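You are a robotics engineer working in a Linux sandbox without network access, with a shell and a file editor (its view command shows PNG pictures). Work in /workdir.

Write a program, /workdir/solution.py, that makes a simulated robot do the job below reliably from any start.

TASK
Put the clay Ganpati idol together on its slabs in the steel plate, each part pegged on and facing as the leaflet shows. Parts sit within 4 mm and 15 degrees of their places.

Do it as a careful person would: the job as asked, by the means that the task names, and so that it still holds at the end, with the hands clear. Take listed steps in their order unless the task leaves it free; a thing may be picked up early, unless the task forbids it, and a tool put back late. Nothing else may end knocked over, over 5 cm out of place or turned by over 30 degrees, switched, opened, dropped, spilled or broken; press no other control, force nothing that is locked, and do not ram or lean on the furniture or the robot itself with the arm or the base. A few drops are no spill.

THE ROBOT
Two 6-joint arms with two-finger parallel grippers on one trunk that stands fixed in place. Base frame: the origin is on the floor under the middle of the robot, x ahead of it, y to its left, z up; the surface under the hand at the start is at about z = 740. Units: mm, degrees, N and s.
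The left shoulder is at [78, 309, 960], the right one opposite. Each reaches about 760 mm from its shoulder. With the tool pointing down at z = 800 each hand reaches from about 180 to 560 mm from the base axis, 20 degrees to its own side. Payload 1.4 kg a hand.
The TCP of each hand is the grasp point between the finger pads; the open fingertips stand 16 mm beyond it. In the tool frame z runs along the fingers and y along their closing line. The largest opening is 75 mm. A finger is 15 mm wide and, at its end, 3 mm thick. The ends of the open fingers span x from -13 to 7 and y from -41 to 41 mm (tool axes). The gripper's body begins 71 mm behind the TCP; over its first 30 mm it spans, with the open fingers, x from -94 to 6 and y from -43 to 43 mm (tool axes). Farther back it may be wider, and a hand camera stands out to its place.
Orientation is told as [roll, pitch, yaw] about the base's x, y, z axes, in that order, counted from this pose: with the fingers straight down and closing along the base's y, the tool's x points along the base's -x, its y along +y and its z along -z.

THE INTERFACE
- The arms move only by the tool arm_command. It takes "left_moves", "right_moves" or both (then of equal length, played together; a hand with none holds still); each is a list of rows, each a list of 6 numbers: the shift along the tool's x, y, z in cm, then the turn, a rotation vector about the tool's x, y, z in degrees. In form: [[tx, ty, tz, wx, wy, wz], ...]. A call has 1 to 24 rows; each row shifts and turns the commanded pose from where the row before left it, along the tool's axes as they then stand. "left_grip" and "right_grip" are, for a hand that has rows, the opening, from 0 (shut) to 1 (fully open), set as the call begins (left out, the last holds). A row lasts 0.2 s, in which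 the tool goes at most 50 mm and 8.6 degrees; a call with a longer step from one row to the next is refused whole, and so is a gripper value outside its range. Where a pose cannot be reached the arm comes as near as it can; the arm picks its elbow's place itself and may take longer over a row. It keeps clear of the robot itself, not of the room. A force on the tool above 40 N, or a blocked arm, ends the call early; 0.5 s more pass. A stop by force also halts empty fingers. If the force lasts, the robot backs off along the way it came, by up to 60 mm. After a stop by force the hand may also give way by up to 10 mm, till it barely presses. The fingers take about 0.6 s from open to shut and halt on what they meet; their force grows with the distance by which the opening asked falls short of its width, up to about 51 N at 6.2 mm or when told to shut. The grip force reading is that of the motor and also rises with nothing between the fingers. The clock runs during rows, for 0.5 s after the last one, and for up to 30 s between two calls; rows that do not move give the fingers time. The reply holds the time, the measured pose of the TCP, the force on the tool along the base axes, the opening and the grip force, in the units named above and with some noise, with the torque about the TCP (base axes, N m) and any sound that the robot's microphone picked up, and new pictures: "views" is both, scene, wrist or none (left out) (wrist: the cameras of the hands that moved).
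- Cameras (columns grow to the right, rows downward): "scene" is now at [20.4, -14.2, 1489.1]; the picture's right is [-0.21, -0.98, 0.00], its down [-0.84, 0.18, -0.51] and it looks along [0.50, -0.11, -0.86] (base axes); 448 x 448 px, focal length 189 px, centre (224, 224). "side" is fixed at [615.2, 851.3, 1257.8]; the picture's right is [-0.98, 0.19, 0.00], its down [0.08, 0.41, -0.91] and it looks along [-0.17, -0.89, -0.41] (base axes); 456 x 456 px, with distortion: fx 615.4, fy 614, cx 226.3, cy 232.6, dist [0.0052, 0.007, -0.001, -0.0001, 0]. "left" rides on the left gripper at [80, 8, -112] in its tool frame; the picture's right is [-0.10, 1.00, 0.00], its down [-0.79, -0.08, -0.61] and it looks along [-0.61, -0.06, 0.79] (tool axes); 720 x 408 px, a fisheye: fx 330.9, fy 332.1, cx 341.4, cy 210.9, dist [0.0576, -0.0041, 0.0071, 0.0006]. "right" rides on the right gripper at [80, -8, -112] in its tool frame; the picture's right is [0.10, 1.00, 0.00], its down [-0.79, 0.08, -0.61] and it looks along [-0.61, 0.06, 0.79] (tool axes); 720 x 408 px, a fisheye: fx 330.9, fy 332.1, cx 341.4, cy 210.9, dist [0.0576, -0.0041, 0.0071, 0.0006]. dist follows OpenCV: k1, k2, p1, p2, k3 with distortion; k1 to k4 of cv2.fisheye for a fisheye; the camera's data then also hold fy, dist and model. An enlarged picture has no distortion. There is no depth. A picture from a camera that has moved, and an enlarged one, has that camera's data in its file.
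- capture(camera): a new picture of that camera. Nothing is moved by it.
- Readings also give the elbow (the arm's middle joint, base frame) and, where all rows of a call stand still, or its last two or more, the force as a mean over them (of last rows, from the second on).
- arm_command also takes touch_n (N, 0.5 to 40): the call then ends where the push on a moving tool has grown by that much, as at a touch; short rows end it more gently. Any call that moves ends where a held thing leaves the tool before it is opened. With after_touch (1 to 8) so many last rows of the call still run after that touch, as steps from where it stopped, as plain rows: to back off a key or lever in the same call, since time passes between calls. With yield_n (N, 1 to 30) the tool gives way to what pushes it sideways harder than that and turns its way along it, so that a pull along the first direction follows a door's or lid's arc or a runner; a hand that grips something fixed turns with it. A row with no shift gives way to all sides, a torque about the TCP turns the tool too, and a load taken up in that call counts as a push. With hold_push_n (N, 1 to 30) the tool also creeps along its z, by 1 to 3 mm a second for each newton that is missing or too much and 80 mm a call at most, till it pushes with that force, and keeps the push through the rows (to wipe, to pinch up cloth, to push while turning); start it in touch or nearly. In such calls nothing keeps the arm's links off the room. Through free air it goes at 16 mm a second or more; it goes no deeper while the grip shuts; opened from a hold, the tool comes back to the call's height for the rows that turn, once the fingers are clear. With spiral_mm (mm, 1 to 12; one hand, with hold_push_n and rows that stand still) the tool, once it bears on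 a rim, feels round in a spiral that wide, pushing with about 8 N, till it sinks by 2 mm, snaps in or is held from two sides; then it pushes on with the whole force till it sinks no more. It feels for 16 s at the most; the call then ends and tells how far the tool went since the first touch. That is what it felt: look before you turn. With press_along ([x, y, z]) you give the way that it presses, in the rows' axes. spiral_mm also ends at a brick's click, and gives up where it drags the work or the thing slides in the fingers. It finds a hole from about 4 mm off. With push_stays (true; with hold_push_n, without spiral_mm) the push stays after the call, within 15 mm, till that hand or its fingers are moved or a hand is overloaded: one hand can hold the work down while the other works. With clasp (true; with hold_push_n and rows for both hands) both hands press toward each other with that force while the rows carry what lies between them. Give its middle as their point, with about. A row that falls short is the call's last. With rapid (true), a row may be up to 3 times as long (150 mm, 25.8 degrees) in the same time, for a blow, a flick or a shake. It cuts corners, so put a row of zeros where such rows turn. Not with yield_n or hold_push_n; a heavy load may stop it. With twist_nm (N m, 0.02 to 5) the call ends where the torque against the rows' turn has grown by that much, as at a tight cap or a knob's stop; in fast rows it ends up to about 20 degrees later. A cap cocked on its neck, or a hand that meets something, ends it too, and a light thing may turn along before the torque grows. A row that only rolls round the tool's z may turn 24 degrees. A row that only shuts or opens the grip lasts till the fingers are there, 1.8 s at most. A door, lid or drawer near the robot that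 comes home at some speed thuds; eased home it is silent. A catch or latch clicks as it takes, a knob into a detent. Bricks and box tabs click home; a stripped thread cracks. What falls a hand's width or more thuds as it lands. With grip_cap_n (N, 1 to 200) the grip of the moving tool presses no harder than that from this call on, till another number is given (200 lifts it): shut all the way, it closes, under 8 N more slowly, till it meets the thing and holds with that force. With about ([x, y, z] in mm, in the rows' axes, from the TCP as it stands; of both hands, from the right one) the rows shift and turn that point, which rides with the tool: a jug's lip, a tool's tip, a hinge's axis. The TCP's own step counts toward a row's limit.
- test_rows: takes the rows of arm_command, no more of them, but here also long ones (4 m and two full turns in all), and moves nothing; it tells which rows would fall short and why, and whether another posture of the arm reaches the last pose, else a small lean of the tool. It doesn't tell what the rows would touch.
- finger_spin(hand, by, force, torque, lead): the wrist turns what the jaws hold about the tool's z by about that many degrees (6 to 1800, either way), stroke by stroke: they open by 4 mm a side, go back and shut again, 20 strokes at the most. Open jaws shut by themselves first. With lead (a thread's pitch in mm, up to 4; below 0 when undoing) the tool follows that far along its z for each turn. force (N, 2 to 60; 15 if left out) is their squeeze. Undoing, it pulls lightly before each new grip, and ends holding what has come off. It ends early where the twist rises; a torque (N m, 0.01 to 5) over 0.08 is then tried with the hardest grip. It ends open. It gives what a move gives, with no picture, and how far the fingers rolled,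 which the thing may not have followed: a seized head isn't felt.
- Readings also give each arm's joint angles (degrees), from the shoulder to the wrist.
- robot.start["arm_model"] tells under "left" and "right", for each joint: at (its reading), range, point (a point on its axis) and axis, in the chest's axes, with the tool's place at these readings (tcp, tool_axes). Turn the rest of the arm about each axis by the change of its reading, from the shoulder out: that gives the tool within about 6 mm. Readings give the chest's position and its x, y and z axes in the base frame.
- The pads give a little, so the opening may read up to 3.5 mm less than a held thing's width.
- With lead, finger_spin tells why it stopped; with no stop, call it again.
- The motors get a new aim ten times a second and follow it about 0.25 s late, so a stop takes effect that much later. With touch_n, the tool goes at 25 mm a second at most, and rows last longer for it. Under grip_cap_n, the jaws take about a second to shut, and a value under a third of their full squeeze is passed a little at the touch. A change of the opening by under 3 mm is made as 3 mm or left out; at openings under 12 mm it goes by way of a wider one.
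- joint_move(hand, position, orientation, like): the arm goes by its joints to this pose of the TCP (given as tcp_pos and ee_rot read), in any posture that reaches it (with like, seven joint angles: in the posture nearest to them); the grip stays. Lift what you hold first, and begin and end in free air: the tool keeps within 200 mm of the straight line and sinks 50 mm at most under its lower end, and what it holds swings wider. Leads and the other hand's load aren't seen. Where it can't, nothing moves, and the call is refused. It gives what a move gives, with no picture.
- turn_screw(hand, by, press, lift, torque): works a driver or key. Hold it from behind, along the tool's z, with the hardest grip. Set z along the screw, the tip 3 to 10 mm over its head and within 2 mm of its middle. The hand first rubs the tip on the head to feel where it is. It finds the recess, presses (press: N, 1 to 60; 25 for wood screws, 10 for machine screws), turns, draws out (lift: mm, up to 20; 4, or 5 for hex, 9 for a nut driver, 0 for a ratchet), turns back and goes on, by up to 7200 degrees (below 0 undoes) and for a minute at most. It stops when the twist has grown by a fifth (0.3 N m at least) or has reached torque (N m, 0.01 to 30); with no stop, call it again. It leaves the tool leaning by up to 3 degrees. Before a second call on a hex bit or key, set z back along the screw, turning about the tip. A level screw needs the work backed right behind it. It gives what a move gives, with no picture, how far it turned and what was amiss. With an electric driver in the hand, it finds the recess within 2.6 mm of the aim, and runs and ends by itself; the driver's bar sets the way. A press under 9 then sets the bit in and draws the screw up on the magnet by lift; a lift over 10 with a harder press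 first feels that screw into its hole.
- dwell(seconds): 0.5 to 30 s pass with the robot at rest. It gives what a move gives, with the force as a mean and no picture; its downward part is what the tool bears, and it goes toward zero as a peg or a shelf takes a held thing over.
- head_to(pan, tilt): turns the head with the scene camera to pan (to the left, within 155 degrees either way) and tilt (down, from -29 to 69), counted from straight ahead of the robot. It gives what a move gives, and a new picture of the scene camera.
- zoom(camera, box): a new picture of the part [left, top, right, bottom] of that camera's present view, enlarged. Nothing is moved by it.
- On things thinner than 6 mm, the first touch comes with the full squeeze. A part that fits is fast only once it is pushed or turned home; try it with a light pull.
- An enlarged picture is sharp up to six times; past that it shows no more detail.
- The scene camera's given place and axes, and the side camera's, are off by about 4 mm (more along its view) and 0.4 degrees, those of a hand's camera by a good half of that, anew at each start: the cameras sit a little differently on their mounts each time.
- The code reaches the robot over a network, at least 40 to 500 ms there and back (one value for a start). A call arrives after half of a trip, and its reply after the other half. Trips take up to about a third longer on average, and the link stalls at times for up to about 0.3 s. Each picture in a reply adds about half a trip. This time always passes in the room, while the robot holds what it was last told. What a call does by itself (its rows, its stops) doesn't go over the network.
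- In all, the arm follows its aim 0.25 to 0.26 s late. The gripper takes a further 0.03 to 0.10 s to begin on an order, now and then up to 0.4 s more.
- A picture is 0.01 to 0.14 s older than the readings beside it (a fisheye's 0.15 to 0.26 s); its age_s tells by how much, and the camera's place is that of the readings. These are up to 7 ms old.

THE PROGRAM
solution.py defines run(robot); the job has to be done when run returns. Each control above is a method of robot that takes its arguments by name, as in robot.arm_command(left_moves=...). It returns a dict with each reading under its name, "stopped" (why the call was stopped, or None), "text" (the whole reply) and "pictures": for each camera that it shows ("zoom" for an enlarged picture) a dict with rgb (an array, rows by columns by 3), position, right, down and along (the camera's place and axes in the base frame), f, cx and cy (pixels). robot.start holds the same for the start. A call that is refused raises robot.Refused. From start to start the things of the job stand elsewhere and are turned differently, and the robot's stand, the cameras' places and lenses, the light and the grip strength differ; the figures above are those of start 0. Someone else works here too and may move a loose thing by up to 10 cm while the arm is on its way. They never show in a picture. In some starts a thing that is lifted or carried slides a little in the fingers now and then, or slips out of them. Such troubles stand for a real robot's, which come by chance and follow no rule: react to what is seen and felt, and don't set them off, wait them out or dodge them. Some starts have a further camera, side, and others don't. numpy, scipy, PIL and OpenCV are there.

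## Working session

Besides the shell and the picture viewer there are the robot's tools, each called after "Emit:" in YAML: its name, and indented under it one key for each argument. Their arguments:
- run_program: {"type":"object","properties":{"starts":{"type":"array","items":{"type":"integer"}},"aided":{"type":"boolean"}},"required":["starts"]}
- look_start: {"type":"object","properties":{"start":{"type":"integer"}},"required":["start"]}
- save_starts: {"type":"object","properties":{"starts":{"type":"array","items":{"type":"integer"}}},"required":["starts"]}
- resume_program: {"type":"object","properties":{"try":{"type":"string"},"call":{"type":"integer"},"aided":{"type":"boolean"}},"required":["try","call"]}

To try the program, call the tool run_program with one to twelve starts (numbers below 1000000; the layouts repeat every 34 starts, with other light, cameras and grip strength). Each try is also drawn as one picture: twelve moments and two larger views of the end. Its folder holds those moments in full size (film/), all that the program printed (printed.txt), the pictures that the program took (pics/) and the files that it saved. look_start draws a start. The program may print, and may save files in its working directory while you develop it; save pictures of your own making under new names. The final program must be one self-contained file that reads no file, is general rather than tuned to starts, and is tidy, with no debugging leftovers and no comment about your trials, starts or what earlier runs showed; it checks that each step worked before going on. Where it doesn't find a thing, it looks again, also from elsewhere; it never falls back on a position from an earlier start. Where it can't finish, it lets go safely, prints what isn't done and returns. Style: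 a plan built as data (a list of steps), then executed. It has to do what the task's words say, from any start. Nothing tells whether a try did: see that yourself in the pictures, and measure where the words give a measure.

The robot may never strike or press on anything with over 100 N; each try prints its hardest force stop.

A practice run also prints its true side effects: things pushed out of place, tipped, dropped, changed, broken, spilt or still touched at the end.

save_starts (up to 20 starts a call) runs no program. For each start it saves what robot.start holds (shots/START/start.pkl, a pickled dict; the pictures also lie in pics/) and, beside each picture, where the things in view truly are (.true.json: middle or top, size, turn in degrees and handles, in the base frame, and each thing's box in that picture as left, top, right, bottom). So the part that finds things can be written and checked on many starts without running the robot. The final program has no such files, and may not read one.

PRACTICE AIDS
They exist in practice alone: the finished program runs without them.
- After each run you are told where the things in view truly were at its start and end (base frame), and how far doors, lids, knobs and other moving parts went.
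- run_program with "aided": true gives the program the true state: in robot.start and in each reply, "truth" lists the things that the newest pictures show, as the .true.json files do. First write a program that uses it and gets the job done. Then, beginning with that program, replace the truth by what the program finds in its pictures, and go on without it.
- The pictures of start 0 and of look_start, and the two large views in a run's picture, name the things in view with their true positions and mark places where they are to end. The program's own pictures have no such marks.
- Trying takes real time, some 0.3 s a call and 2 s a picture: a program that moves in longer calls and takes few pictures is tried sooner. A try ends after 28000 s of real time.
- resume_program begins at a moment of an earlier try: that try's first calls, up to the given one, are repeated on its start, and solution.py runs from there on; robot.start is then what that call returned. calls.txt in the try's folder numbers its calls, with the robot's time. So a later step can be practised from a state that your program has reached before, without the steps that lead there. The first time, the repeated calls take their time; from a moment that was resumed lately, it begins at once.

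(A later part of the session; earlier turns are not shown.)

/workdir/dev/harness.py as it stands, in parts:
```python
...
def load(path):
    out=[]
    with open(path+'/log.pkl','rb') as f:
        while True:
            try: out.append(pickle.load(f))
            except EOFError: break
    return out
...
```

```bash
cd /workdir/dev; cat extract.py data.py mont.py calib0.py calib2.py calib4.py calib6.py; cat ../solution.py; cat ../tmp/v.py
```

```text
import sys; sys.path.insert(0,'/workdir/dev')
from calib0 import *
from calib2 import torques
import calib0
calib0.PEG[:]=[[55.6,42,34.6],[-55.6,42,34.6],[12.9,51.9,34.6],[-12.9,51.9,34.6],[0,9.15,34.6],[51.6,-26.5,34.5],[-51.6,-26.5,34.5],[39.8,-72.2,20.9]]
calib0.PEG[:]=calib0.PEG*[1.012,1.012,1]+[0,.5,-2.6]
def run(s):
    L=load(f'runs/007_start{s}'); b=L[0]['truth'][0]; B0=pose(rot('z',b['yaw']),[*b['centre'][:2],740])
    M={h:inv(read_pose(L[0],h))@view_of(L[0],h).T for h in ('left','right')}
    def joints(e,v,h):
        q=ik(h,v.T@inv(M[h]))[0]; lag=ik(h,e['_cmd'][h])[0]-q
        t=torques(h,q); return q+t*[0,.033,0,.3,0,0]+lag*[-.37,-.07,-.07,-.1,-.1,-.2]+np.tanh(t/.05)*[0,0,0,.1,.1,0]
    obs=[]
    for e in L:
        if e['_tag'] in (('zoom','left'),('zoom','right'),'base'):
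            v=view_of(e); sc=v.f[0]/np.linalg.norm(B0[:3,3]-v.T[:3,3])
            m=match(v,B0,peg_blobs(v,45*sc*sc))
            if m is None or len(m[0])<5: continue
            h='scene' if e['_tag']=='base' else e['_tag'][1]
            obs.append((h,v,m,joints(e,v,h) if h!='scene' else None,sc))
    def cam(x,h,q,v):
        if h=='scene': return v.T@vec2T(x[27:33])
        o=3 if h=='left' else 15
        return fk(h,q+x[o:o+6])@M[h]@vec2T(x[o+6:o+12])
    base=lambda x:B0@pose(rot('z',x[2]),[x[0],x[1],0])
    sig=np.r_[.4,.4,.3,[1,1,1,2,2,3,.15,.15,.15,1.5,1.5,4]*2,.3,.3,.3,3,3,8]
    def f(x):
        r=[((v.pixels(apply(inv(cam(x,h,q,v))@base(x),PEG[m[0]]))-m[1])/sc/.4).ravel() for h,v,m,q,sc in obs]
        return np.r_[np.concatenate(r),x/sig]
    r=least_squares(f,np.zeros(33),loss='soft_l1'); x=r.x
    print(s,len(obs),'rms %.2f'%(np.median(abs(r.fun[:-33]))*.6),x[3:9],x[12:15],x[15:21],x[24:27],flush=True)
    out=[]
    for e in L:
        t=e['_tag']
        if t in('tile','base') or (t and t[0] in('part','zoom')):
            v=view_of(e); h='scene' if t in('tile','base') else t[1]; q=joints(e,v,h) if h!='scene' else None
            p=e['pictures']['zoom']
            T=cam(x,h,q,v)
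            out.append(dict(start=s,h=h,idx=t[2] if t[0]=='part' else None,png=p['rgb'],T=T,f=p['f'],c=(p['cx'],p['cy']),truth=e['truth'],
               tool=None if h=='scene' else fk(h,q+x[(3 if h=='left' else 15):][:6])))
    pickle.dump(dict(views=out,truth=L[0]['truth'],B=base(x),x=x),open(f'tmp/views_{s}.pkl','wb'))
if __name__=='__main__':
    for s in sys.argv[1:]: run(int(s))
import sys; sys.path.insert(0,'/workdir/dev')
from harness import *
from mont import mont
STARTS=[0,1,3,4,5,6,7,10,14,15,17,19]
KIND={1:'belly',2:'chest',3:'rleg',4:'bless',5:'bolster',6:'ear',7:'lleg',8:'open',9:'bolster',10:'ear',11:'head',12:'trunk',13:'crown',14:'modak',15:'mouse',16:'halo'}
def mkview(d,img=True):
    v=View(dict(rgb=cv2.imdecode(d['png'],1) if img else None,right=d['T'][:3,0],down=d['T'][:3,1],along=d['T'][:3,2],position=d['T'][:3,3],f=d['f'],cx=d['c'][0],cy=d['c'][1]))
    return v
def start_data(s):
    D=pickle.load(open(f'/workdir/tmp/views_{s}.pkl','rb')); t=D['truth']; o=t[8]
    c=np.array(o['centre'])+rot('z',o['yaw']+90)@[236,-13,0]
    D['truth']=t+[dict(name='halo',centre=[c[0],c[1],831],yaw=o['yaw'],tilt=0)]
    return D
def crop(v,c,half,size=300):
    """Upright virtual pinhole view centred on c."""
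    z=unit(np.asarray(c,float)-v.T[:3,3]); x=unit(np.cross(z,[0,0,1.])); R=np.stack([x,np.cross(z,x),z],1)
    f=size/2/half*np.linalg.norm(np.asarray(c)-v.T[:3,3]); K=np.array([[f,0,size/2-.5],[0,f,size/2-.5],[0,0,1]]); K0=np.array([[v.f[0],0,v.c[0]-.5],[0,v.f[1],v.c[1]-.5],[0,0,1]])
    H=K@R.T@v.T[:3,:3]@np.linalg.inv(K0); k=v.f[0]/f
    im=cv2.warpPerspective(cv2.GaussianBlur(v.rgb,(0,0),max(.3,k*.4)),H,(size,size))
    return View(dict(rgb=im,right=R[:,0],down=R[:,1],along=R[:,2],position=v.T[:3,3],f=f,cx=size/2,cy=size/2))
import sys,cv2,numpy as np
def mont(ims,out='/workdir/tmp/a.png',cols=3,w=500,h=None,labels=None,rgb=False):
    h=h or w
    rows=(len(ims)+cols-1)//cols
    M=np.zeros((rows*h,cols*w,3),np.uint8)
    for i,im in enumerate(ims):
        if isinstance(im,str): im=cv2.imread(im)
        elif im.ndim==2: im=cv2.cvtColor(im.astype(np.uint8),cv2.COLOR_GRAY2BGR)
        elif rgb: im=im[...,::-1]
        s=min(w/im.shape[1],h/im.shape[0])
        im=cv2.resize(np.ascontiguousarray(im),(int(im.shape[1]*s),int(im.shape[0]*s)),interpolation=cv2.INTER_AREA if s<1 else cv2.INTER_CUBIC)
        if labels: cv2.putText(im,str(labels[i]),(3,14),0,.45,(0,255,255),1,cv2.LINE_AA)
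        M[(i//cols)*h:(i//cols)*h+im.shape[0],(i%cols)*w:(i%cols)*w+im.shape[1]]=im
    cv2.imwrite(out,M)
if __name__=='__main__':
    mont(sys.argv[3:],cols=int(sys.argv[1]),w=int(sys.argv[2]),labels=[f.split('/')[-1][:-4] for f in sys.argv[3:]])
import sys; sys.path.insert(0,'/workdir/dev')
from harness import *
from scipy.optimize import least_squares
from scipy import ndimage as ni
import itertools
def peg_blobs(v,area):
    a=cv2.GaussianBlur(v.rgb.astype(np.float32),(0,0),.8)+10
    y=np.log(a[...,0]/a[...,2]); 
    k=int(np.sqrt(area)*3.5)|1
    y=y-(cv2.medianBlur(np.clip(y*100+100,0,255).astype(np.uint8),k).astype(np.float32)-99.5)/100
    m=(y>.25)
    lab,n=ni.label(m); out=[]
    for i,sl in enumerate(ni.find_objects(lab)):
        k=lab[sl]==i+1
        if not area*.2<k.sum()<area*2.5: continue
        s=tuple(slice(max(0,t.start-5),t.stop+5) for t in sl); k=lab[s]==i+1
        ring=ni.binary_dilation(k,iterations=5)&~ni.binary_dilation(k,iterations=3)
        if not ring.any(): continue
        bg=np.median(y[s][ring]); top=np.percentile(y[s][k],70)
        if top<.35 or np.percentile(abs(y[s][ring]),85)>.12: continue
        w=np.clip((y[s]-bg)/(top-bg)*2.5-.5,0,1)*ni.binary_dilation(k,iterations=2)
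        c=ni.center_of_mass(w); out.append([c[1]+s[1].start+.5,c[0]+s[0].start+.5])
    return np.array(out).reshape(-1,2)
PEG=np.array([[56,42,34.5],[-56,42,34.5],[13,52,34.5],[-13,52,34.5],[0,9,34.5],[52,-27,34.5],[-52,-27,34.5],[39,-70,22]])
def vec2T(x): return pose(turn(x[:3]),x[3:6])
def match(v,B,uv):
    P=apply(B,PEG); q=v.project(P); best=(0,None)
    s=v.f[0]/np.linalg.norm(B[:3,3]-v.T[:3,3])
    for i in (4,5,6,0,1):
      for p in uv:
        if np.linalg.norm(p-q[i])>50*s: continue
        idx=None; qq=q+p-q[i]
        for it,tol in enumerate((9,6,4)):
            d=np.linalg.norm(qq[:,None]-uv[None],axis=2); j=d.argmin(1); ok=d.min(1)<tol*s
            if ok.sum()<4: break
            A=np.linalg.lstsq(np.c_[q[ok],np.ones(ok.sum())],uv[j[ok]],rcond=None)[0]; qq=np.c_[q,np.ones(8)]@A
        else:
            sc=ok.sum()-d.min(1)[ok].mean()/s/4
            if sc>best[0] and len(set(j[ok]))==ok.sum(): best=(sc,(np.where(ok)[0],uv[j[ok]]))
    return best[1]
if __name__=='__main__':
  obs=[]
  for run in ('006_start2','006_start9','006_start13'):
    L=load('runs/'+run); b=L[0]['truth'][0]; B=pose(rot('z',b['yaw']),[*b['centre'][:2],740])
    for n,e in enumerate(L):
        if e['_tag'] in (('zoom','left'),('zoom','right'),'base'):
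            v=view_of(e); s=v.f[0]/np.linalg.norm(B[:3,3]-v.T[:3,3])
            m=match(v,B,peg_blobs(v,45*s*s)); v.rgb=None
            if m is None or len(m[0])<6: continue
            obs.append(dict(run=run,h=e['_tag'][1] if e['_tag']!='base' else 'scene',v=v,B=B,i=m[0],uv=m[1],state=e['_state'],n=n,cmd=e['_cmd']))
  print(len(obs),np.bincount(np.concatenate([o['i'] for o in obs])))
  pickle.dump(obs,open('tmp/obs.pkl','wb'))
  P=PEG.copy()
  for it in range(12):
    res=[]
    for o in obs:
        C0=inv(o['v'].T)@o['B']
        f=lambda x:np.r_[(o['v'].pixels(apply(C0@vec2T(x),P[o['i']]))-o['uv']).ravel(),x[:3]/20]
        r=least_squares(f,o.get('x',np.zeros(6)),loss='soft_l1'); o['x']=r.x; o['C']=C0@vec2T(r.x); res.append(np.sqrt(np.mean(r.fun**2)))
    for k in range(8):
        oo=[(o,o['uv'][list(o['i']).index(k)]) for o in obs if k in o['i']]
        P[k]=least_squares(lambda p:np.concatenate([o['v'].pixels(apply(o['C'],p))-uv for o,uv in oo]),P[k],loss='soft_l1').x
  np.set_printoptions(precision=2); print(P,np.median(res),np.percentile(res,90))
  pickle.dump((obs,P),open('tmp/obs.pkl','wb'))
import sys; sys.path.insert(0,'/workdir/dev')
from calib0 import *
obs,P=pickle.load(open('tmp/obs.pkl','rb'))
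np.set_printoptions(precision=2)
def torques(h,q):
    F=frames(h,q); masses=[(1,(0,0,132),1.5),(2,(130,0,50),1.0),(3,(50,0,20),.45),(4,(10,0,0),.4),(5,(70,0,0),.7)]
    t=np.zeros(6)
    for j,ax in enumerate((2,1,1,1,2,0)):
        for k,c,m in masses:
            if k>=j: t[j]+=np.cross(apply(F[k],c)-F[j][:3,3],[0,0,-9.81*m])@F[j][:3,ax]/1000
    return t
D={}
for run in ('006_start2','006_start9','006_start13'):
  L=load('runs/'+run)
  for h in ('right','left'):
    O=[o for o in obs if o['run']==run and o['h']==h]
    M=inv(read_pose(L[0],h))@view_of(L[0],h).T
    for o in O:
        o['q']=ik(h,o['v'].T@inv(M))[0]; o['t']=torques(h,o['q']); o['lag']=ik(h,o['cmd'][h])[0]-o['q']
    D[run,h]=(O,M)
def fit(name,nx,dq,prior):
  print(name)
  for (run,h),(O,M) in D.items():
    def f(x,raw=False):
        r=[]
        for o in O:
            C=fk(h,o['q']+x[:6]+dq(x[18:],o))@M@vec2T(x[6:12]); E=inv(o['C'])
            E=inv(C)@o['B']@vec2T(x[12:18])@E
            r.append(np.r_[rotvec(E[:3,:3])/.1,(apply(E,(0,0,137))-(0,0,137))/.3])
        if raw: return np.array(r)*[.1,.1,.1,.3,.3,.3]
        return np.r_[np.ravel(r),x[:6]/2,x[6:9]/.2,x[9:12]/2,x[12:15]/[.2,.2,.4],x[15:18]/.5,x[18:]/prior]
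    r=least_squares(f,np.zeros(18+nx),loss='soft_l1',f_scale=2); e=f(r.x,True)
    print(run[-3:],h[0],'err',np.median(abs(e),0)*1.5,'off',r.x[:6],'cam',r.x[6:12],'\n      ',r.x[18:])
if __name__=='__main__':
  fit('offsets',1,lambda x,o:0,1)
  fit('grav',4,lambda x,o:np.r_[0,x,0]*o['t'],1)
  fit('grav+lag',10,lambda x,o:np.r_[0,x[:4],0]*o['t']+x[4:]*np.tanh(o['lag']/.1),1)
  fit('grav+gain',10,lambda x,o:np.r_[0,x[:4],0]*o['t']+x[4:]*(o['q']-[0,30,90,55,0,0])/57,1)
import sys; sys.path.insert(0,'/workdir/dev')
from calib0 import *
import calib0
PEG=np.array([[55.6,42,34.6],[-55.6,42,34.6],[12.9,51.9,34.6],[-12.9,51.9,34.6],[0,9.15,34.6],[51.6,-26.5,34.5],[-51.6,-26.5,34.5],[39.8,-72.2,20.9]])*[1.012,1.012,1]+[0,.5,-2.6]
R=pickle.load(open('tmp/obs3.pkl','rb'))
np.set_printoptions(precision=2)
def fkv(h,q,e):
    T=np.tile(pose(p=SHOULDER[h]),(len(q),1,1))
    for k,(ax,a,off) in enumerate(zip((2,1,1,1,2,0),(q-[0,0,90,0,0,0]).T,((0,0,0),(20,0,0),(0,0,264),(245,0,60),(74,0,0),(0,0,0)))):
        J=np.tile(pose(p=off),(len(q),1,1)); i,j=(ax+1)%3,(ax+2)%3; c,s=np.cos(np.radians(a)),np.sin(np.radians(a))
        J[:,i,i]=J[:,j,j]=c;J[:,i,j]=-s;J[:,j,i]=s; T=T@pose(p=off)@vec2T(e[k])@pose(p=-np.array(off))@J
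    return T@pose(FLANGE,(166.3,0,-44))
def test(name,n,prior,dq=lambda x,q,t,lag:0,geo=lambda x:np.zeros((6,6)),show=False):
  out=[]
  for d in R[:3]:
    for h in ('left','right'):
      M,(q,t,lag,uv,w,qj)=d[h]; P=apply(d['B'],PEG)
      def res(x):
        qq=q+x[:6]+t*[0,.033,0,.3,0,0]+lag*[-.37,-.07,-.07,-.1,-.1,-.2]+np.tanh(t/.05)*[0,0,0,.1,.1,0]+dq(x[15:],q,t,lag)
        C=fkv(h,qq,geo(x[15:]))@M@vec2T(x[6:12]); p=np.einsum('nji,nkj->nki',C[:,:3,:3],P[None]+x[12:15]-C[:,None,:3,3])
        return (p[...,:2]/p[...,2:]-uv)*w[...,None]
      sig=np.r_[1,1,1,2,2,3,.15,.15,.15,1.5,1.5,4,1,1,.3,np.ones(n)*prior]; errs=[]
      for k in range(4):
        tr=np.arange(len(q))%4!=k
        r=least_squares(lambda x:np.r_[res(x)[tr].ravel()/.8,x/sig],np.zeros(15+n),loss='soft_l1')
        errs.append(res(r.x)[~tr][w[~tr]>0].ravel())
      out.append(np.median(abs(np.concatenate(errs)))*1.5)
      if show: print('   ',r.x[15:])
  print(name,np.array(out),np.mean(out).round(2),flush=True)
test('base',0,1)
test('gain',6,.5,dq=lambda x,q,t,lag:x*q/57)
test('sin1',12,.3,dq=lambda x,q,t,lag:x[:6]*np.sin(np.radians(q))+x[6:]*np.cos(np.radians(q)))
test('sin2',12,.2,dq=lambda x,q,t,lag:x[:6]*np.sin(np.radians(2*q))+x[6:]*np.cos(np.radians(2*q)))
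test('lag',6,.3,dq=lambda x,q,t,lag:x*lag)
test('sag',6,np.array([1,.03,.05,.5,.5,1]),dq=lambda x,q,t,lag:x*t)
test('len',18,1.5,geo=lambda x:np.c_[np.zeros((6,3)),x.reshape(6,3)])
test('tilt',18,.3,geo=lambda x:np.c_[x.reshape(6,3),np.zeros((6,3))],show=False)
import sys; sys.path.insert(0,'/workdir/dev')
exec(open('dev/calib4.py').read().split('def test')[0])
np.set_printoptions(precision=2)
runs=[2,9,13,0,1,3,4,5,6,7,10,14,15,17,19]
Q0=[{h:read_joints(pickle.load(open(f'shots/{s}/start.pkl','rb')),h) for h in('left','right')} for s in runs]
sig=np.r_[.7,.7,.7,2,2,2.5,.15,.15,.15,1.5,1.5,3.5,3,3,3]
def res(d,h,q0,x,g,mode):
    M,(q,t,lag,uv,w,qj)=d[h]; P=apply(d['B']@pose(rot('z',x[15]),[x[16],x[17],0]),PEG*[1+g[0],1+g[0],1]+[0,g[2],g[1]])
    qs=q+t*np.r_[0,g[3:7],0]+lag*g[7:13]+np.tanh(t/.05)*np.r_[0,0,0,g[13:15],0]+np.r_[0,g[15:18],0,0]; Z=np.zeros((6,6))
    T=fkv(h,qs+x[:6],Z)
    if mode=='start': ref=q0[None]
    if mode=='nominal': ref=np.array([[g[18]*(1 if h=='right' else -1)*10,30+10*g[19],90+10*g[20],60+10*g[21],0,0]])
    if mode=='own': ref=q
    if mode!='none':
        T[:,:3,3]-=(1+g[22])*(fkv(h,ref+x[:6],Z)-fkv(h,ref,Z))[:,:3,3]
    T[:,:3,3]+=x[12:15]*(4 if mode=='none' else 1)+g[23:26]
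    C=T@M@vec2T(x[6:12]); p=np.einsum('nji,nkj->nki',C[:,:3,:3],P[None]-C[:,None,:3,3])
    return np.r_[((p[...,:2]/p[...,2:]-uv)*w[...,None])[w>0].ravel()/1.0,x/np.r_[sig,.3,.3,.3]]
for mode in sys.argv[1:]:
  g=np.zeros(26); g[3:15]=[.033,0,.3,0,-.37,-.07,-.07,-.1,-.1,-.2,.1,.1]; I=[(d,h,q[h]) for d,q in zip(R,Q0) for h in('left','right')]; X=[np.zeros(18) for _ in I]
  for it in range(7):
    H=np.eye(26)*1e-1;b=np.zeros(26); keep=[]; cost=0
    for (d,h,q0),x in zip(I,X):
        z=np.r_[x,g]; f=lambda z:res(d,h,q0,z[:18],z[18:],mode); r=f(z); J=np.stack([(f(z+e*1e-4)-r)/1e-4 for e in np.eye(44)],1)
        w=1/np.sqrt(1+r**2); w[-18:]=1; A=J.T@(J*w[:,None]); c=J.T@(r*w); Ai=np.linalg.inv(A[:18,:18]); cost+=(2*(np.sqrt(1+r[:-18]**2)-1)).sum()+(r[-18:]**2).sum()
        H+=A[18:,18:]-A[18:,:18]@Ai@A[:18,18:]; b+=c[18:]-A[18:,:18]@Ai@c[:18]; keep.append((Ai,A[:18,18:],c[:18]))
    dg=-np.linalg.solve(H,b)*(it>0); g+=dg
    for x,(Ai,Ab,c) in zip(X,keep): x-=Ai@(c+Ab@dg)
  print(mode,cost,np.median(abs(np.concatenate([res(d,h,q0,x,g,mode)[:-18] for (d,h,q0),x in zip(I,X)])))*1.5); print(g); print(np.std(X,0))
import sys; sys.path.insert(0,'/workdir/dev')
from harness import *
def run(robot):
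    g=Rig(robot); rng=np.random.default_rng(1)
    g.park('left');g.park('right')
    base=np.array(robot.start['truth'][0]['centre'])
    h='right'; M=mount(robot.start,h); n=0
    for _ in range(40000):
            el=rng.uniform(30,88);az=rng.uniform(0,360);d=rng.uniform(170,230)
            c=base+d*np.array([np.cos(np.radians(el))*np.cos(np.radians(az)),np.cos(np.radians(el))*np.sin(np.radians(az)),np.sin(np.radians(el))])
            T=aim(c,base+rng.normal(0,10,3),rng.uniform(-180,180),rng.uniform(15,22))@inv(M)
            if ik(h,T)[1]<6 or not clear(h,T,base) or not path_clear(h,g.cmd[h],T,base): continue
            if apply(T,hand_cloud())[:,0].min()<170: continue
            g.gojoint(h,T,views='wrist',tag=('raw',h))
            v=g.raw[h]
            def z(k): g.zoom(h,v.project(base),min(200,331*110/d+12),tag=('zoom',n,k))
            z(0);z(1);g.call('dwell',seconds=1);z(2);g.call('dwell',seconds=2);z(3)
            for k,dd in enumerate([(0,0,10),(0,0,-10),(0,10,0),(0,-10,0),(10,0,0),(-10,0,0)]):
                g.go(h,shifted(g.cmd[h],dd),settle=4);z(4+k)
            n+=1
            if n>=8: break
import sys; sys.path.insert(0,'/workdir/dev')
from data import *
kinds=sys.argv[1:]; C={k:[] for k in kinds}
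for s in STARTS:
    D=start_data(s)
    for d in D['views']:
        if d['idx'] and KIND[d['idx']] in kinds:
            t=D['truth'][d['idx']]
            if t['tilt']>8 and KIND[d['idx']]!='trunk': continue
            r=rot('z',-t['yaw'])@unit(d['T'][:3,3]-t['centre']); C[KIND[d['idx']]].append((r,d,t,s))
ims=[];lab=[]
for k in kinds:
  for az,el in ((-90,10),(0,10),(90,10),(180,10),(-90,85),(-45,40)):
    w=rot('z',az)@rot('y',-el)@[1,0,0]; r,d,t,s=max(C[k],key=lambda c:c[0]@w-(.03 if c[3] in(0,6,7,14,19) else 0))
    half=max(t.get('size',[170]))*.62+3; v=crop(mkview(d),t['centre'],half,280); im=v.rgb.copy(); T=pose(rot('z',t['yaw']),t['centre'])
    for a,c in zip(np.eye(3),((255,0,0),(0,255,0),(0,0,255))):
        p=v.project(apply(T,[[0,0,0],a*10])).astype(int); cv2.line(im,tuple(p[0]),tuple(p[1]),c,1)
    ims.append(im);lab.append('%s az%.0f el%.0f w%.0f'%(k,np.degrees(np.arctan2(r[1],r[0])),np.degrees(np.arcsin(r[2])),2*half))
mont(ims,cols=6,w=280,labels=lab,rgb=True)
```

View /workdir/start0/pics/000_scene.png

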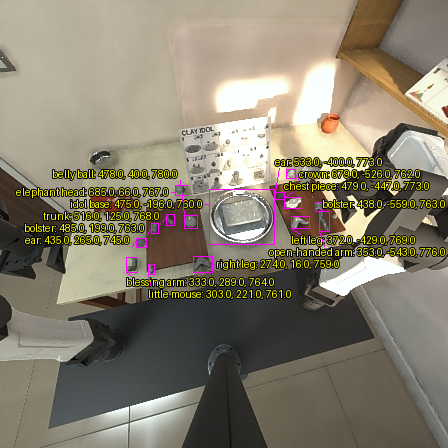

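```bash
cd /workdir; ls runs/002_start1 runs/002_start1/pics runs/003_start1/pics runs/004_start1/pics | head -120; ls runs/005_start0 runs/005_start0/pics | head -60; cat shots/0/*scene*.true.json 2>/dev/null | head -60; ls shots/0 shots/0/pics
```

```text
runs/002_start1:
pics

runs/002_start1/pics:
000_left.json
000_left.png
000_right.json
000_right.png
000_scene.json
000_scene.png
000_side.json
000_side.png

runs/003_start1/pics:
000_left.json
000_left.png
000_right.json
000_right.png
000_scene.json
000_scene.png
000_side.json
000_side.png
001_zoom.json
001_zoom.png
002_zoom.json
002_zoom.png
003_zoom.json
003_zoom.png
004_zoom.json
004_zoom.png
005_zoom.json
005_zoom.png
006_zoom.json
006_zoom.png
007_zoom.json
007_zoom.png
008_zoom.json
008_zoom.png

runs/004_start1/pics:
000_left.json
000_left.png
000_right.json
000_right.png
000_scene.json
000_scene.png
000_side.json
000_side.png
056_right.json
056_right.png
057_zoom.json
057_zoom.png
058_zoom.json
058_zoom.png
059_scene.json
059_scene.png
060_zoom.json
060_zoom.png
061_zoom.json
061_zoom.png
runs/005_start0:
calls.txt
film
film.png
log.pkl
printed.txt
solution.py
shots/0:
pics
start.pkl

shots/0/pics:
000_left.json
000_left.png
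000_left.true.json
000_right.json
000_right.png
000_right.true.json
000_scene.json
000_scene.png
000_scene.true.json
000_side.json
000_side.png
000_side.true.jsonls: cannot access 'runs/005_start0/pics': No such file or directory
```

```bash
cd /workdir; python dev/mont.py 4 450 runs/003_start1/pics/00[1-8]_zoom.png runs/004_start1/pics/05[78]_zoom.png runs/004_start1/pics/06[01]_zoom.png; python -c "
import json
d=json.load(open('shots/0/pics/000_scene.true.json'))
print(json.dumps(d)[:3000])"
```

```text
{"time_s": 0.0, "things": [{"name": "idol base", "centre": [475.0, -196.0, 760.0], "size": [300.0, 300.0, 40.0], "yaw": -89.0, "tilt": 0, "foot_top_z": [740.0, 780.0], "box": [209, 189, 274, 244]}, {"name": "belly ball", "centre": [478.0, 40.0, 780.0], "size": [56.0, 56.0, 56.0], "yaw": -90.0, "tilt": 0, "foot_top_z": [752.0, 808.0], "box": [184, 215, 197, 228]}, {"name": "chest piece", "centre": [479.0, -447.0, 773.0], "size": [81.0, 44.0, 42.0], "yaw": -78.0, "tilt": 0, "foot_top_z": [752.0, 794.0], "box": [284, 197, 301, 208]}, {"name": "right leg", "centre": [274.0, 16.0, 759.0], "size": [65.0, 70.0, 34.0], "yaw": 156.0, "tilt": 25, "foot_top_z": [726.0, 793.0], "box": [193, 256, 212, 272]}, {"name": "blessing arm", "centre": [333.0, 289.0, 764.0], "size": [23.0, 64.0, 48.0], "yaw": 82.0, "tilt": 0, "foot_top_z": [740.0, 788.0], "box": [126, 257, 137, 272]}, {"name": "bolster", "centre": [485.0, 199.0, 763.0], "size": [46.0, 23.0, 21.0], "yaw": -9.0, "tilt": 0, "foot_top_z": [752.0, 773.0], "box": [151, 223, 158, 233]}, {"name": "ear", "centre": [435.0, 265.0, 745.0], "size": [43.0, 15.0, 44.0], "yaw": 167.0, "tilt": 94, "foot_top_z": [733.0, 757.0], "box": [136, 238, 146, 247]}, {"name": "left leg", "centre": [372.0, -429.0, 769.0], "size": [65.0, 70.0, 34.0], "yaw":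 33.0, "tilt": 0, "foot_top_z": [752.0, 786.0], "box": [291, 216, 309, 228]}, {"name": "open-handed arm", "centre": [353.0, -543.0, 776.0], "size": [23.0, 82.0, 48.0], "yaw": -90.0, "tilt": 0, "foot_top_z": [752.0, 800.0], "box": [319, 211, 329, 231]}, {"name": "bolster", "centre": [438.0, -559.0, 763.0], "size": [46.0, 23.0, 21.0], "yaw": -23.0, "tilt": 0, "foot_top_z": [752.0, 773.0], "box": [315, 202, 321, 211]}, {"name": "ear", "centre": [533.0, -400.0, 773.0], "size": [43.0, 15.0, 44.0], "yaw": 99.0, "tilt": 6, "foot_top_z": [749.0, 797.0], "box": [275, 192, 284, 199]}, {"name": "elephant head", "centre": [685.0, 66.0, 767.0], "size": [45.0, 52.0, 53.0], "yaw": -27.0, "tilt": 0, "foot_top_z": [740.0, 793.0], "box": [175, 185, 187, 195]}, {"name": "trunk", "centre": [516.0, 125.0, 768.0], "size": [38.0, 40.0, 61.0], "yaw": -61.0, "tilt": 101, "foot_top_z": [741.0, 795.0], "box": [166, 214, 174, 225]}, {"name": "crown", "centre": [679.0, -526.0, 762.0], "size": [43.0, 43.0, 44.0], "yaw": -91.0, "tilt": 0, "foot_top_z": [740.0, 784.0], "box": [286, 169, 295, 178]}, {"name": "little modak", "centre": [372.0, -610.0, 763.0], "size": [19.0, 19.0, 22.0], "yaw": 117.0, "tilt": 0, "foot_top_z": [752.0, 774.0]}, {"name": "little mouse", "centre": [303.0, 221.0, 761.0], "size": [40.0, 18.0, 19.0], "yaw": -162.0, "tilt": 0, "foot_top_z": [752.0, 771.0], "box": [148, 264, 154, 274]}]}
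```

View /workdir/tmp/a.png

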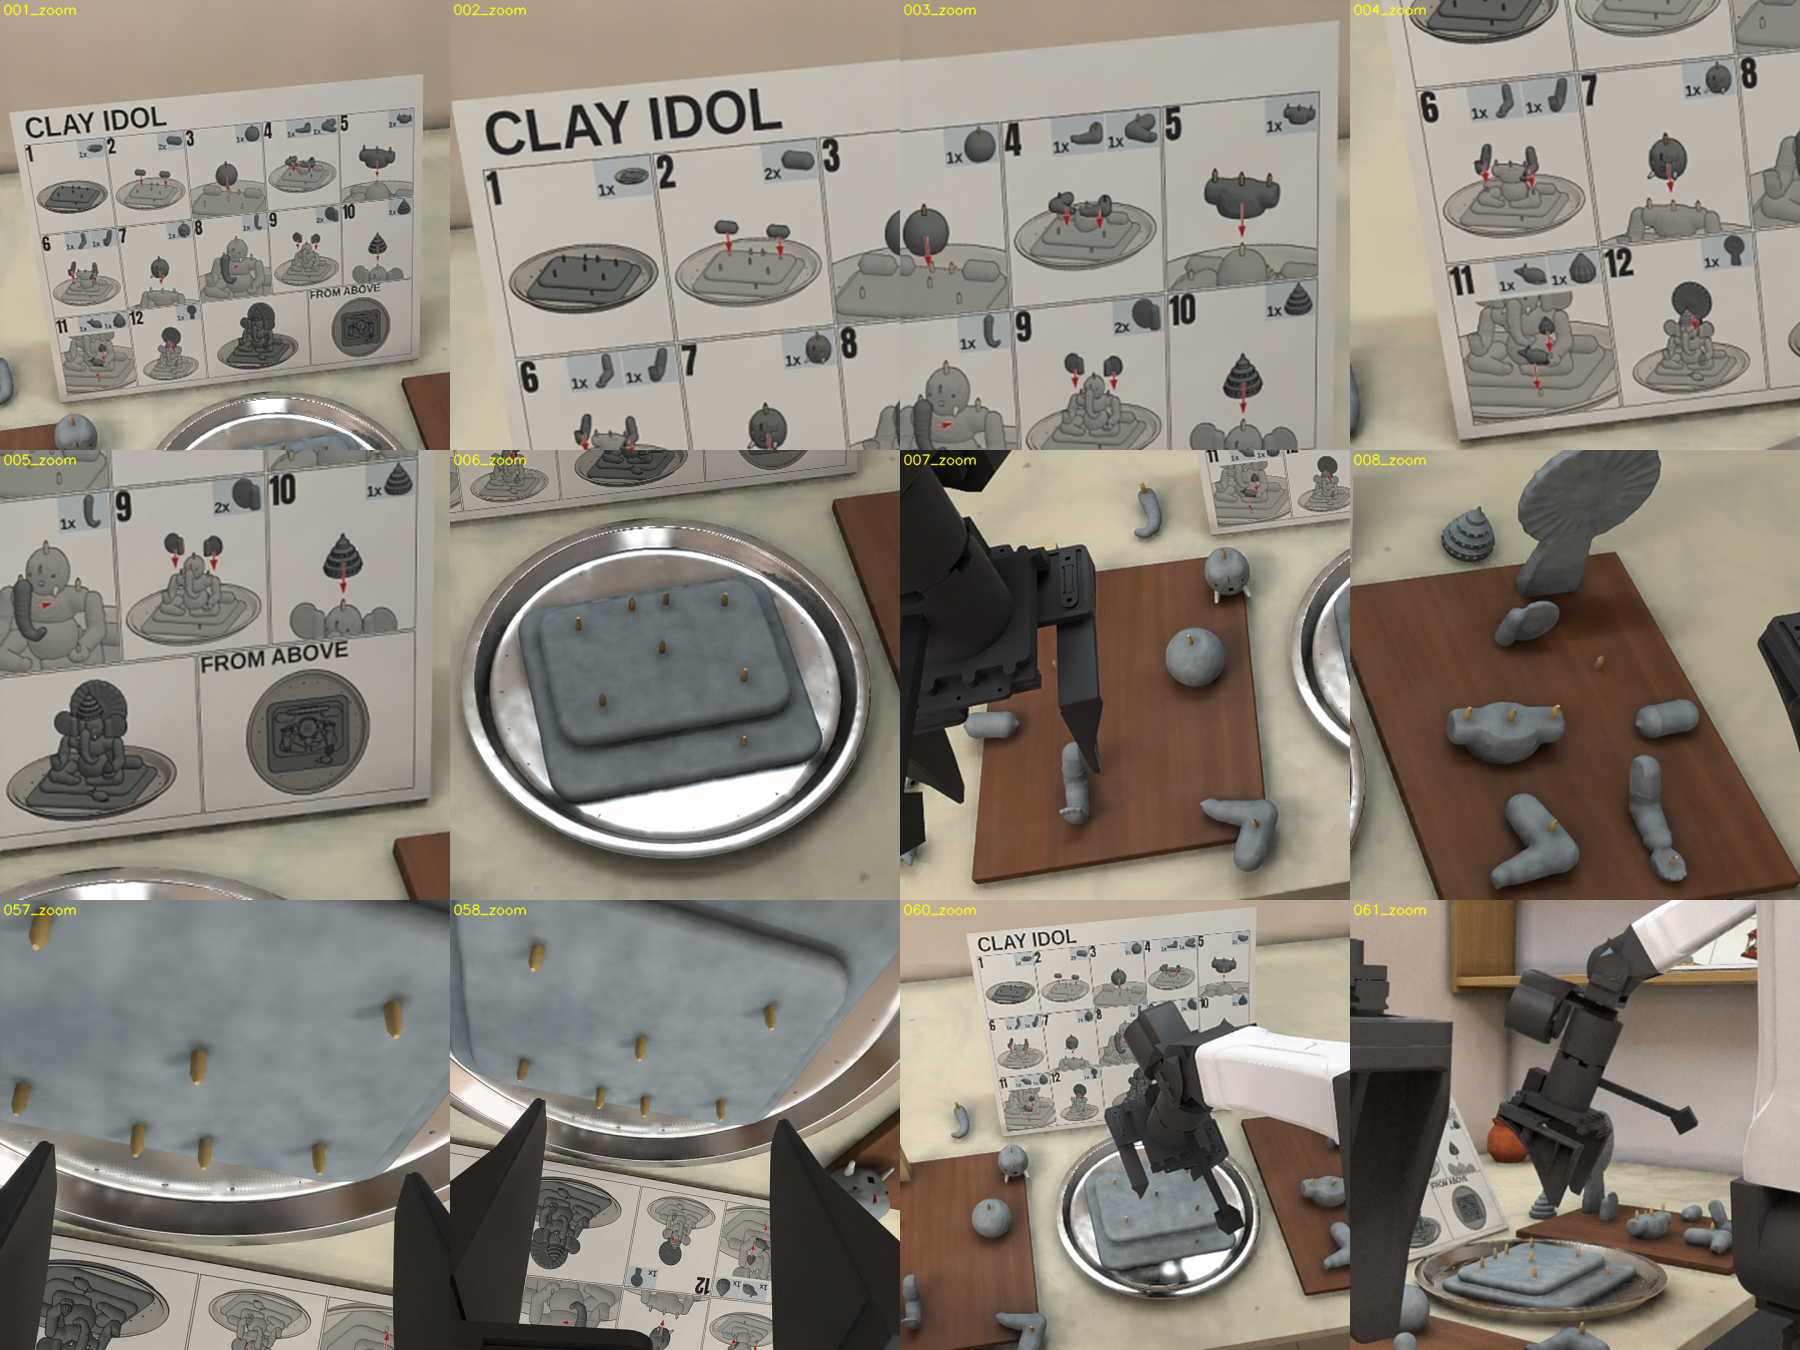

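```bash
cd /workdir; python - <<'E'
import sys; sys.path.insert(0,'dev')
from harness import *
L=load('runs/008_start13')
for e in L[3:8]:
    print(e['_name'],{k:(v if k!='right_moves' and k!='left_moves' else len(v)) for k,v in e['_args'].items()}); print(e['text'][:1200]); print([k for k in e if not k.startswith('_')]); print()
    break
e=[e for e in L if e['_name']=='zoom'][0]; print(e['text'][:600]); print({k:v for k,v in e['pictures']['zoom'].items() if k!='rgb'})
import json
for k in (1,13,14,8,5,9):
    print(k,[ (int(t['yaw']),t['tilt']) for s in range(20) for t in json.load(open(f'shots/{s}/pics/000_scene.true.json'))['things'] if t['name']==L[0]['truth'][k]['name']])
print([ (int(t['yaw'])) for s in range(20) for t in json.load(open(f'shots/{s}/pics/000_scene.true.json'))['things'] if t['name']=='idol base'])
E
```

```text
arm_command {'right_moves': 1}
t: 5.5
left_tcp_pos: [22.0, 518.9, 1014.6]
left_ee_rot: [0.0, -10.0, 100.2]
left_ft_force: [-0.6, 0.1, 0.8]
left_mean force: [-0.1, 0.11, 0.43]
left_torque: [0.01, -0.01, 0.02]
left_finger_gap: 75.0
left_finger_force: 0.1
left_joint angles: [-99.9, -10.0, 0.0, 104.9, 75.1, 90.0, 0.3]
left_elbow: [64.1, 274.9, 1219.9]
right_tcp_pos: [268.3, -457.7, 1011.1]
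right_ee_rot: [-0.7, 0.0, -0.1]
right_ft_force: [1.7, 0.5, -0.2]
right_mean force: [0.38, -0.08, -0.38]
right_torque: [0.0, -0.02, 0.0]
right_finger_gap: 75.0
right_finger_force: 0.1
right_joint angles: [-31.6, 5.5, 0.0, 91.8, 82.3, 90.7, -31.5]
right_elbow: [99.1, -324.0, 1222.9]
right joints allow a turn about the tool's z of: [160.0, -90.0]
chest position: [0.1, 0.1, 960.1]
chest axes: [[1.0, 0.0, 0.0], [0.0, 1.0, 0.0], [0.0, 0.0, 1.0]]
head pan, tilt: [-7.5, 62.9]
['stopped', 'text', 't', 'left_tcp_pos', 'left_ee_rot', 'left_ft_force', 'left_mean force', 'left_torque', 'left_finger_gap', 'left_finger_force', 'left_joint angles', 'left_elbow', 'right_tcp_pos', 'right_ee_rot', 'right_ft_force', 'right_mean force', 'right_torque', 'right_finger_gap', 'right_finger_force', 'right_joint angles', 'right_elbow', "right joints allow a turn about the tool's z of", 'chest position', 'chest axes', 'head pan, tilt', 'truth', 'pictures']

1.60 times; it has an f, cx and cy of its own
{'position': array([ 314.1, -208.3,  943.3]), 'right': array([-0.6,  0.8,  0.1]), 'down': array([0.4, 0.3, 0.9]), 'along': array([ 0.7,  0.5, -0.5]), 'f': 529.0, 'cx': 454.9, 'cy': 439.5, 'age_s': 0.204}
1 [(-90, 0), (-90, 0), (-90, 0), (-90, 0), (-90, 0), (-90, 0), (-90, 0), (-90, 0), (-90, 0), (-90, 0), (-90, 0), (-88, 0), (-90, 0), (-90, 0), (-91, 0), (-90, 0), (-92, 0), (-90, 0), (-90, 0), (-90, 0)]
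13 [(-91, 0), (-130, 0), (-90, 0), (111, 0), (-90, 0), (-90, 0), (-87, 0), (102, 0), (-90, 0), (-89, 0), (172, 0), (-41, 0), (-90, 0), (-90, 0), (-167, 0), (-93, 0), (-90, 0), (-90, 0), (-92, 0), (76, 0)]
14 [(117, 0), (-126, 0), (-156, 0), (-162, 0), (-176, 0), (-99, 0), (-105, 0), (80, 44), (-88, 0), (106, 0), (-73, 47), (174, 0), (177, 0), (-11, 0), (-90, 0), (-26, 0), (33, 0), (-11, 0), (-91, 0), (124, 0)]
8 [(-90, 0), (-90, 0), (-90, 0), (-90, 0), (-90, 0), (-90, 0), (-87, 0), (-90, 0), (-90, 0), (-89, 0), (-90, 0), (-90, 0), (-87, 0), (-90, 0), (-90, 0), (-93, 0), (-90, 0), (-90, 0), (-92, 0), (-90, 0)]
5 [(-9, 0), (-23, 0), (-97, 0), (-86, 0), (70, 0), (-86, 0), (9, 0), (79, 0), (63, 0), (-86, 0), (96, 23), (-21, 0), (178, 0), (-83, 0), (-31, 0), (4, 0), (-174, 0), (-7, 0), (57, 0), (-5, 0), (-127, 27), (-86, 0), (-114, 25), (-164, 0), (13, 0), (3, 0), (153, 0), (-119, 0), (108, 0), (-75, 0), (-176, 0), (-34, 0), (-135, 0), (-86, 0), (113, 0), (39, 0), (118, 0), (-88, 0), (-176, 0), (-102, 0)]
9 [(-9, 0), (-23, 0), (-97, 0), (-86, 0), (70, 0), (-86, 0), (9, 0), (79, 0), (63, 0), (-86, 0), (96, 23), (-21, 0), (178, 0), (-83, 0), (-31, 0), (4, 0), (-174, 0), (-7, 0), (57, 0), (-5, 0), (-127, 27), (-86, 0), (-114, 25), (-164, 0), (13, 0), (3, 0), (153, 0), (-119, 0), (108, 0), (-75, 0), (-176, 0), (-34, 0), (-135, 0), (-86, 0), (113, 0), (39, 0), (118, 0), (-88, 0), (-176, 0), (-102, 0)]
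[-89, -88, -92, -90, -89, -88, -90, -90, -89, -90, -90, -90, -90, -91, -89, -89, -93, -92, -90, -90]
```

```bash
cd /workdir; time python dev/calib6.py nominal; cat dev/calib5.py | head -40
```

```text
nominal 2088.777325212067 0.48739691376060823
[-0.    0.02 -0.06  0.07 -0.06  0.4   0.18 -0.42 -0.06 -0.03 -0.03  0.09 -0.24  0.1   0.11 -1.03  0.93 -0.07 -0.11 -1.9   1.89  0.01 -0.03 -0.16  0.37 -0.02]
[0.46 0.34 0.39 2.19 1.63 2.43 0.12 0.09 0.06 1.2  1.22 3.22 1.07 1.43 1.37 0.13 0.01 0.01]
import sys; sys.path.insert(0,'/workdir/dev')
exec(open('dev/calib4.py').read().split('def test')[0])
np.set_printoptions(precision=1)
X=[]
for k,d in enumerate(R):
    for h in ('left','right'):
      M,(q,t,lag,uv,w,qj)=d[h]; P=apply(d['B'],PEG)
      def res(x):
        qq=q+x[:6]+t*[0,.033,0,.3,0,0]+lag*[-.37,-.07,-.07,-.1,-.1,-.2]+np.tanh(t/.05)*[0,0,0,.1,.1,0]
        e=np.zeros((6,6)); e[0,3:]=x[12:15]; e[0,:2]=x[15:17]
        C=fkv(h,qq,e)@M@vec2T(x[6:12]); p=np.einsum('nji,nkj->nki',C[:,:3,:3],P[None]-C[:,None,:3,3])
        return ((p[...,:2]/p[...,2:]-uv)*w[...,None])[w>0].ravel()
      sig=np.r_[1,1,1,2,2,3,.15,.15,.15,1.5,1.5,4,15,15,15,.5,.5]
      f=lambda x:(lambda r:np.r_[r/(1+(r/1.5)**2)**.25/1.0,x/sig])(res(x))
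      r=least_squares(f,np.zeros(17)); X.append(r.x); x=r.x
      T0=fk(h,[0,30,90,60,0,0]); T1=fk(h,np.array([0,30,90,60,0,0])+x[:6])
      if k<8: print(k,h[0],'%.2f'%(np.median(abs(res(r.x)))*1.5),x[:6],x[9:12],x[12:15],x[15:],T1[:3,3]-T0[:3,3])
np.set_printoptions(precision=2);X=np.array(X);print(X.mean(0));print(X.std(0))
real	0m5.302s
user	0m6.813s
sys	0m0.076s
```

```bash
cd /workdir; cat runs/007_start0/solution.py
```

```text
import sys; sys.path.insert(0,'/workdir/dev')
from harness import *
def run(robot):
    g=Rig(robot); rng=np.random.default_rng(int(robot.start['left_tcp_pos'][0]*10))
    g.park('left');g.park('right')
    g.call('head_to',pan=-15,tilt=58,tag='head')
    truth=robot.start['truth']
    base=np.array(truth[0]['centre'])
    C=np.array([t['centre'] for t in truth[1:]]+[truth[8]['centre']+np.array([255,3,50])])
    halo=C[-1]; post=truth[1]['centre']+np.array([110,140,0])
    g.zoom('scene',g.raw['scene'].project(base),37.5,tag='base')
    for x,y in [(a,b) for a in (-110,130) for b in (-400,-220,230,430)]:
        g.zoom('scene',g.raw['scene'].project(base+[x,y,0]),37.5,tag='tile')
    def ok(T):
        P=apply(T,hand_cloud())
        if P[:,0].min()<150 or P[:,1].min()<-720: return False
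        need=np.full(len(P),815.)
        need[np.linalg.norm(P[:,:2]-halo[:2],axis=1)<130]=960
        need[np.linalg.norm(P[:,:2]-post[:2],axis=1)<100]=860
        need[np.linalg.norm(P[:,:2]-C[0,:2],axis=1)<90]=840
        rel=P-np.array([base[0],base[1],740])
        if ((rel[:,0]>130+0.4*np.clip(rel[:,2]-20,0,300))&(abs(rel[:,1])<280)&(rel[:,2]<340)).any(): return False
        return (P[:,2]>need).all()
    def path(h,B):
        q0=ik(h,g.cmd[h])[0];q1=ik(h,B)[0]
        return all(ok(fk(h,q0+(q1-q0)*t)) for t in np.linspace(0,1,20)[1:])
    def sph(az,el): return np.array([np.cos(np.radians(el))*np.cos(np.radians(az)),np.cos(np.radians(el))*np.sin(np.radians(az)),np.sin(np.radians(el))])
    for h in ('right','left'):
        M=mount(robot.start,h); n=0
        g.gojoint(h,down_pose((330,300 if h=='left' else -300,980)))
        for _ in range(40000):
            d=rng.uniform(190,420 if h=='left' else 330)
            T=aim(base+d*sph(rng.uniform(0,360),rng.uniform(20,88)),base+rng.normal(0,15,3),rng.uniform(-180,180),rng.uniform(15,22))@inv(M)
            if ik(h,T)[1]<4 or not ok(T) or not path(h,T): continue
            g.gojoint(h,T,settle=1,views='wrist',tag=('raw',h))
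            g.zoom(h,g.raw[h].project(base),min(200,331*110/d+22),tag=('zoom',h)); n+=1
            if n>=10: break
        mine=[i for i,c in enumerate(C) if (c[1]>base[1])==(h=='left')]
        for k in range(40):
            i=mine[k%len(mine)]; el=rng.choice([12,20,30,45,60,80]); az=rng.uniform(0,360)
            for j in range(4000):
                c=C[i]+rng.uniform(160,280)*sph(az+rng.normal(0,10+j/15),min(89,el+rng.uniform(0,3+j/100)))
                T=aim(c,C[i],rng.uniform(-180,180),rng.uniform(12,22))@inv(M)
                if ik(h,T)[1]>4 and ok(T) and path(h,T): break
            else: continue
            g.gojoint(h,T,settle=1,views='wrist',tag=('rawp',h))
            v=g.raw[h]; uv=v.project(C); d=np.linalg.norm(C-v.T[:3,3],axis=1)
            see=[j for j in np.argsort(d) if j!=i and d[j]<340 and 110<uv[j,0]<570 and 45<uv[j,1]<150]
            for j in [i]+see[:2]:
                g.zoom(h,uv[j],max(50,331*(105 if j==15 else 62)/d[j]),tag=('part',h,int(j)+1))
        g.gojoint(h,down_pose((330,300 if h=='left' else -300,1000))) if path(h,down_pose((330,300 if h=='left' else -300,1000))) else None
        g.park(h)
```

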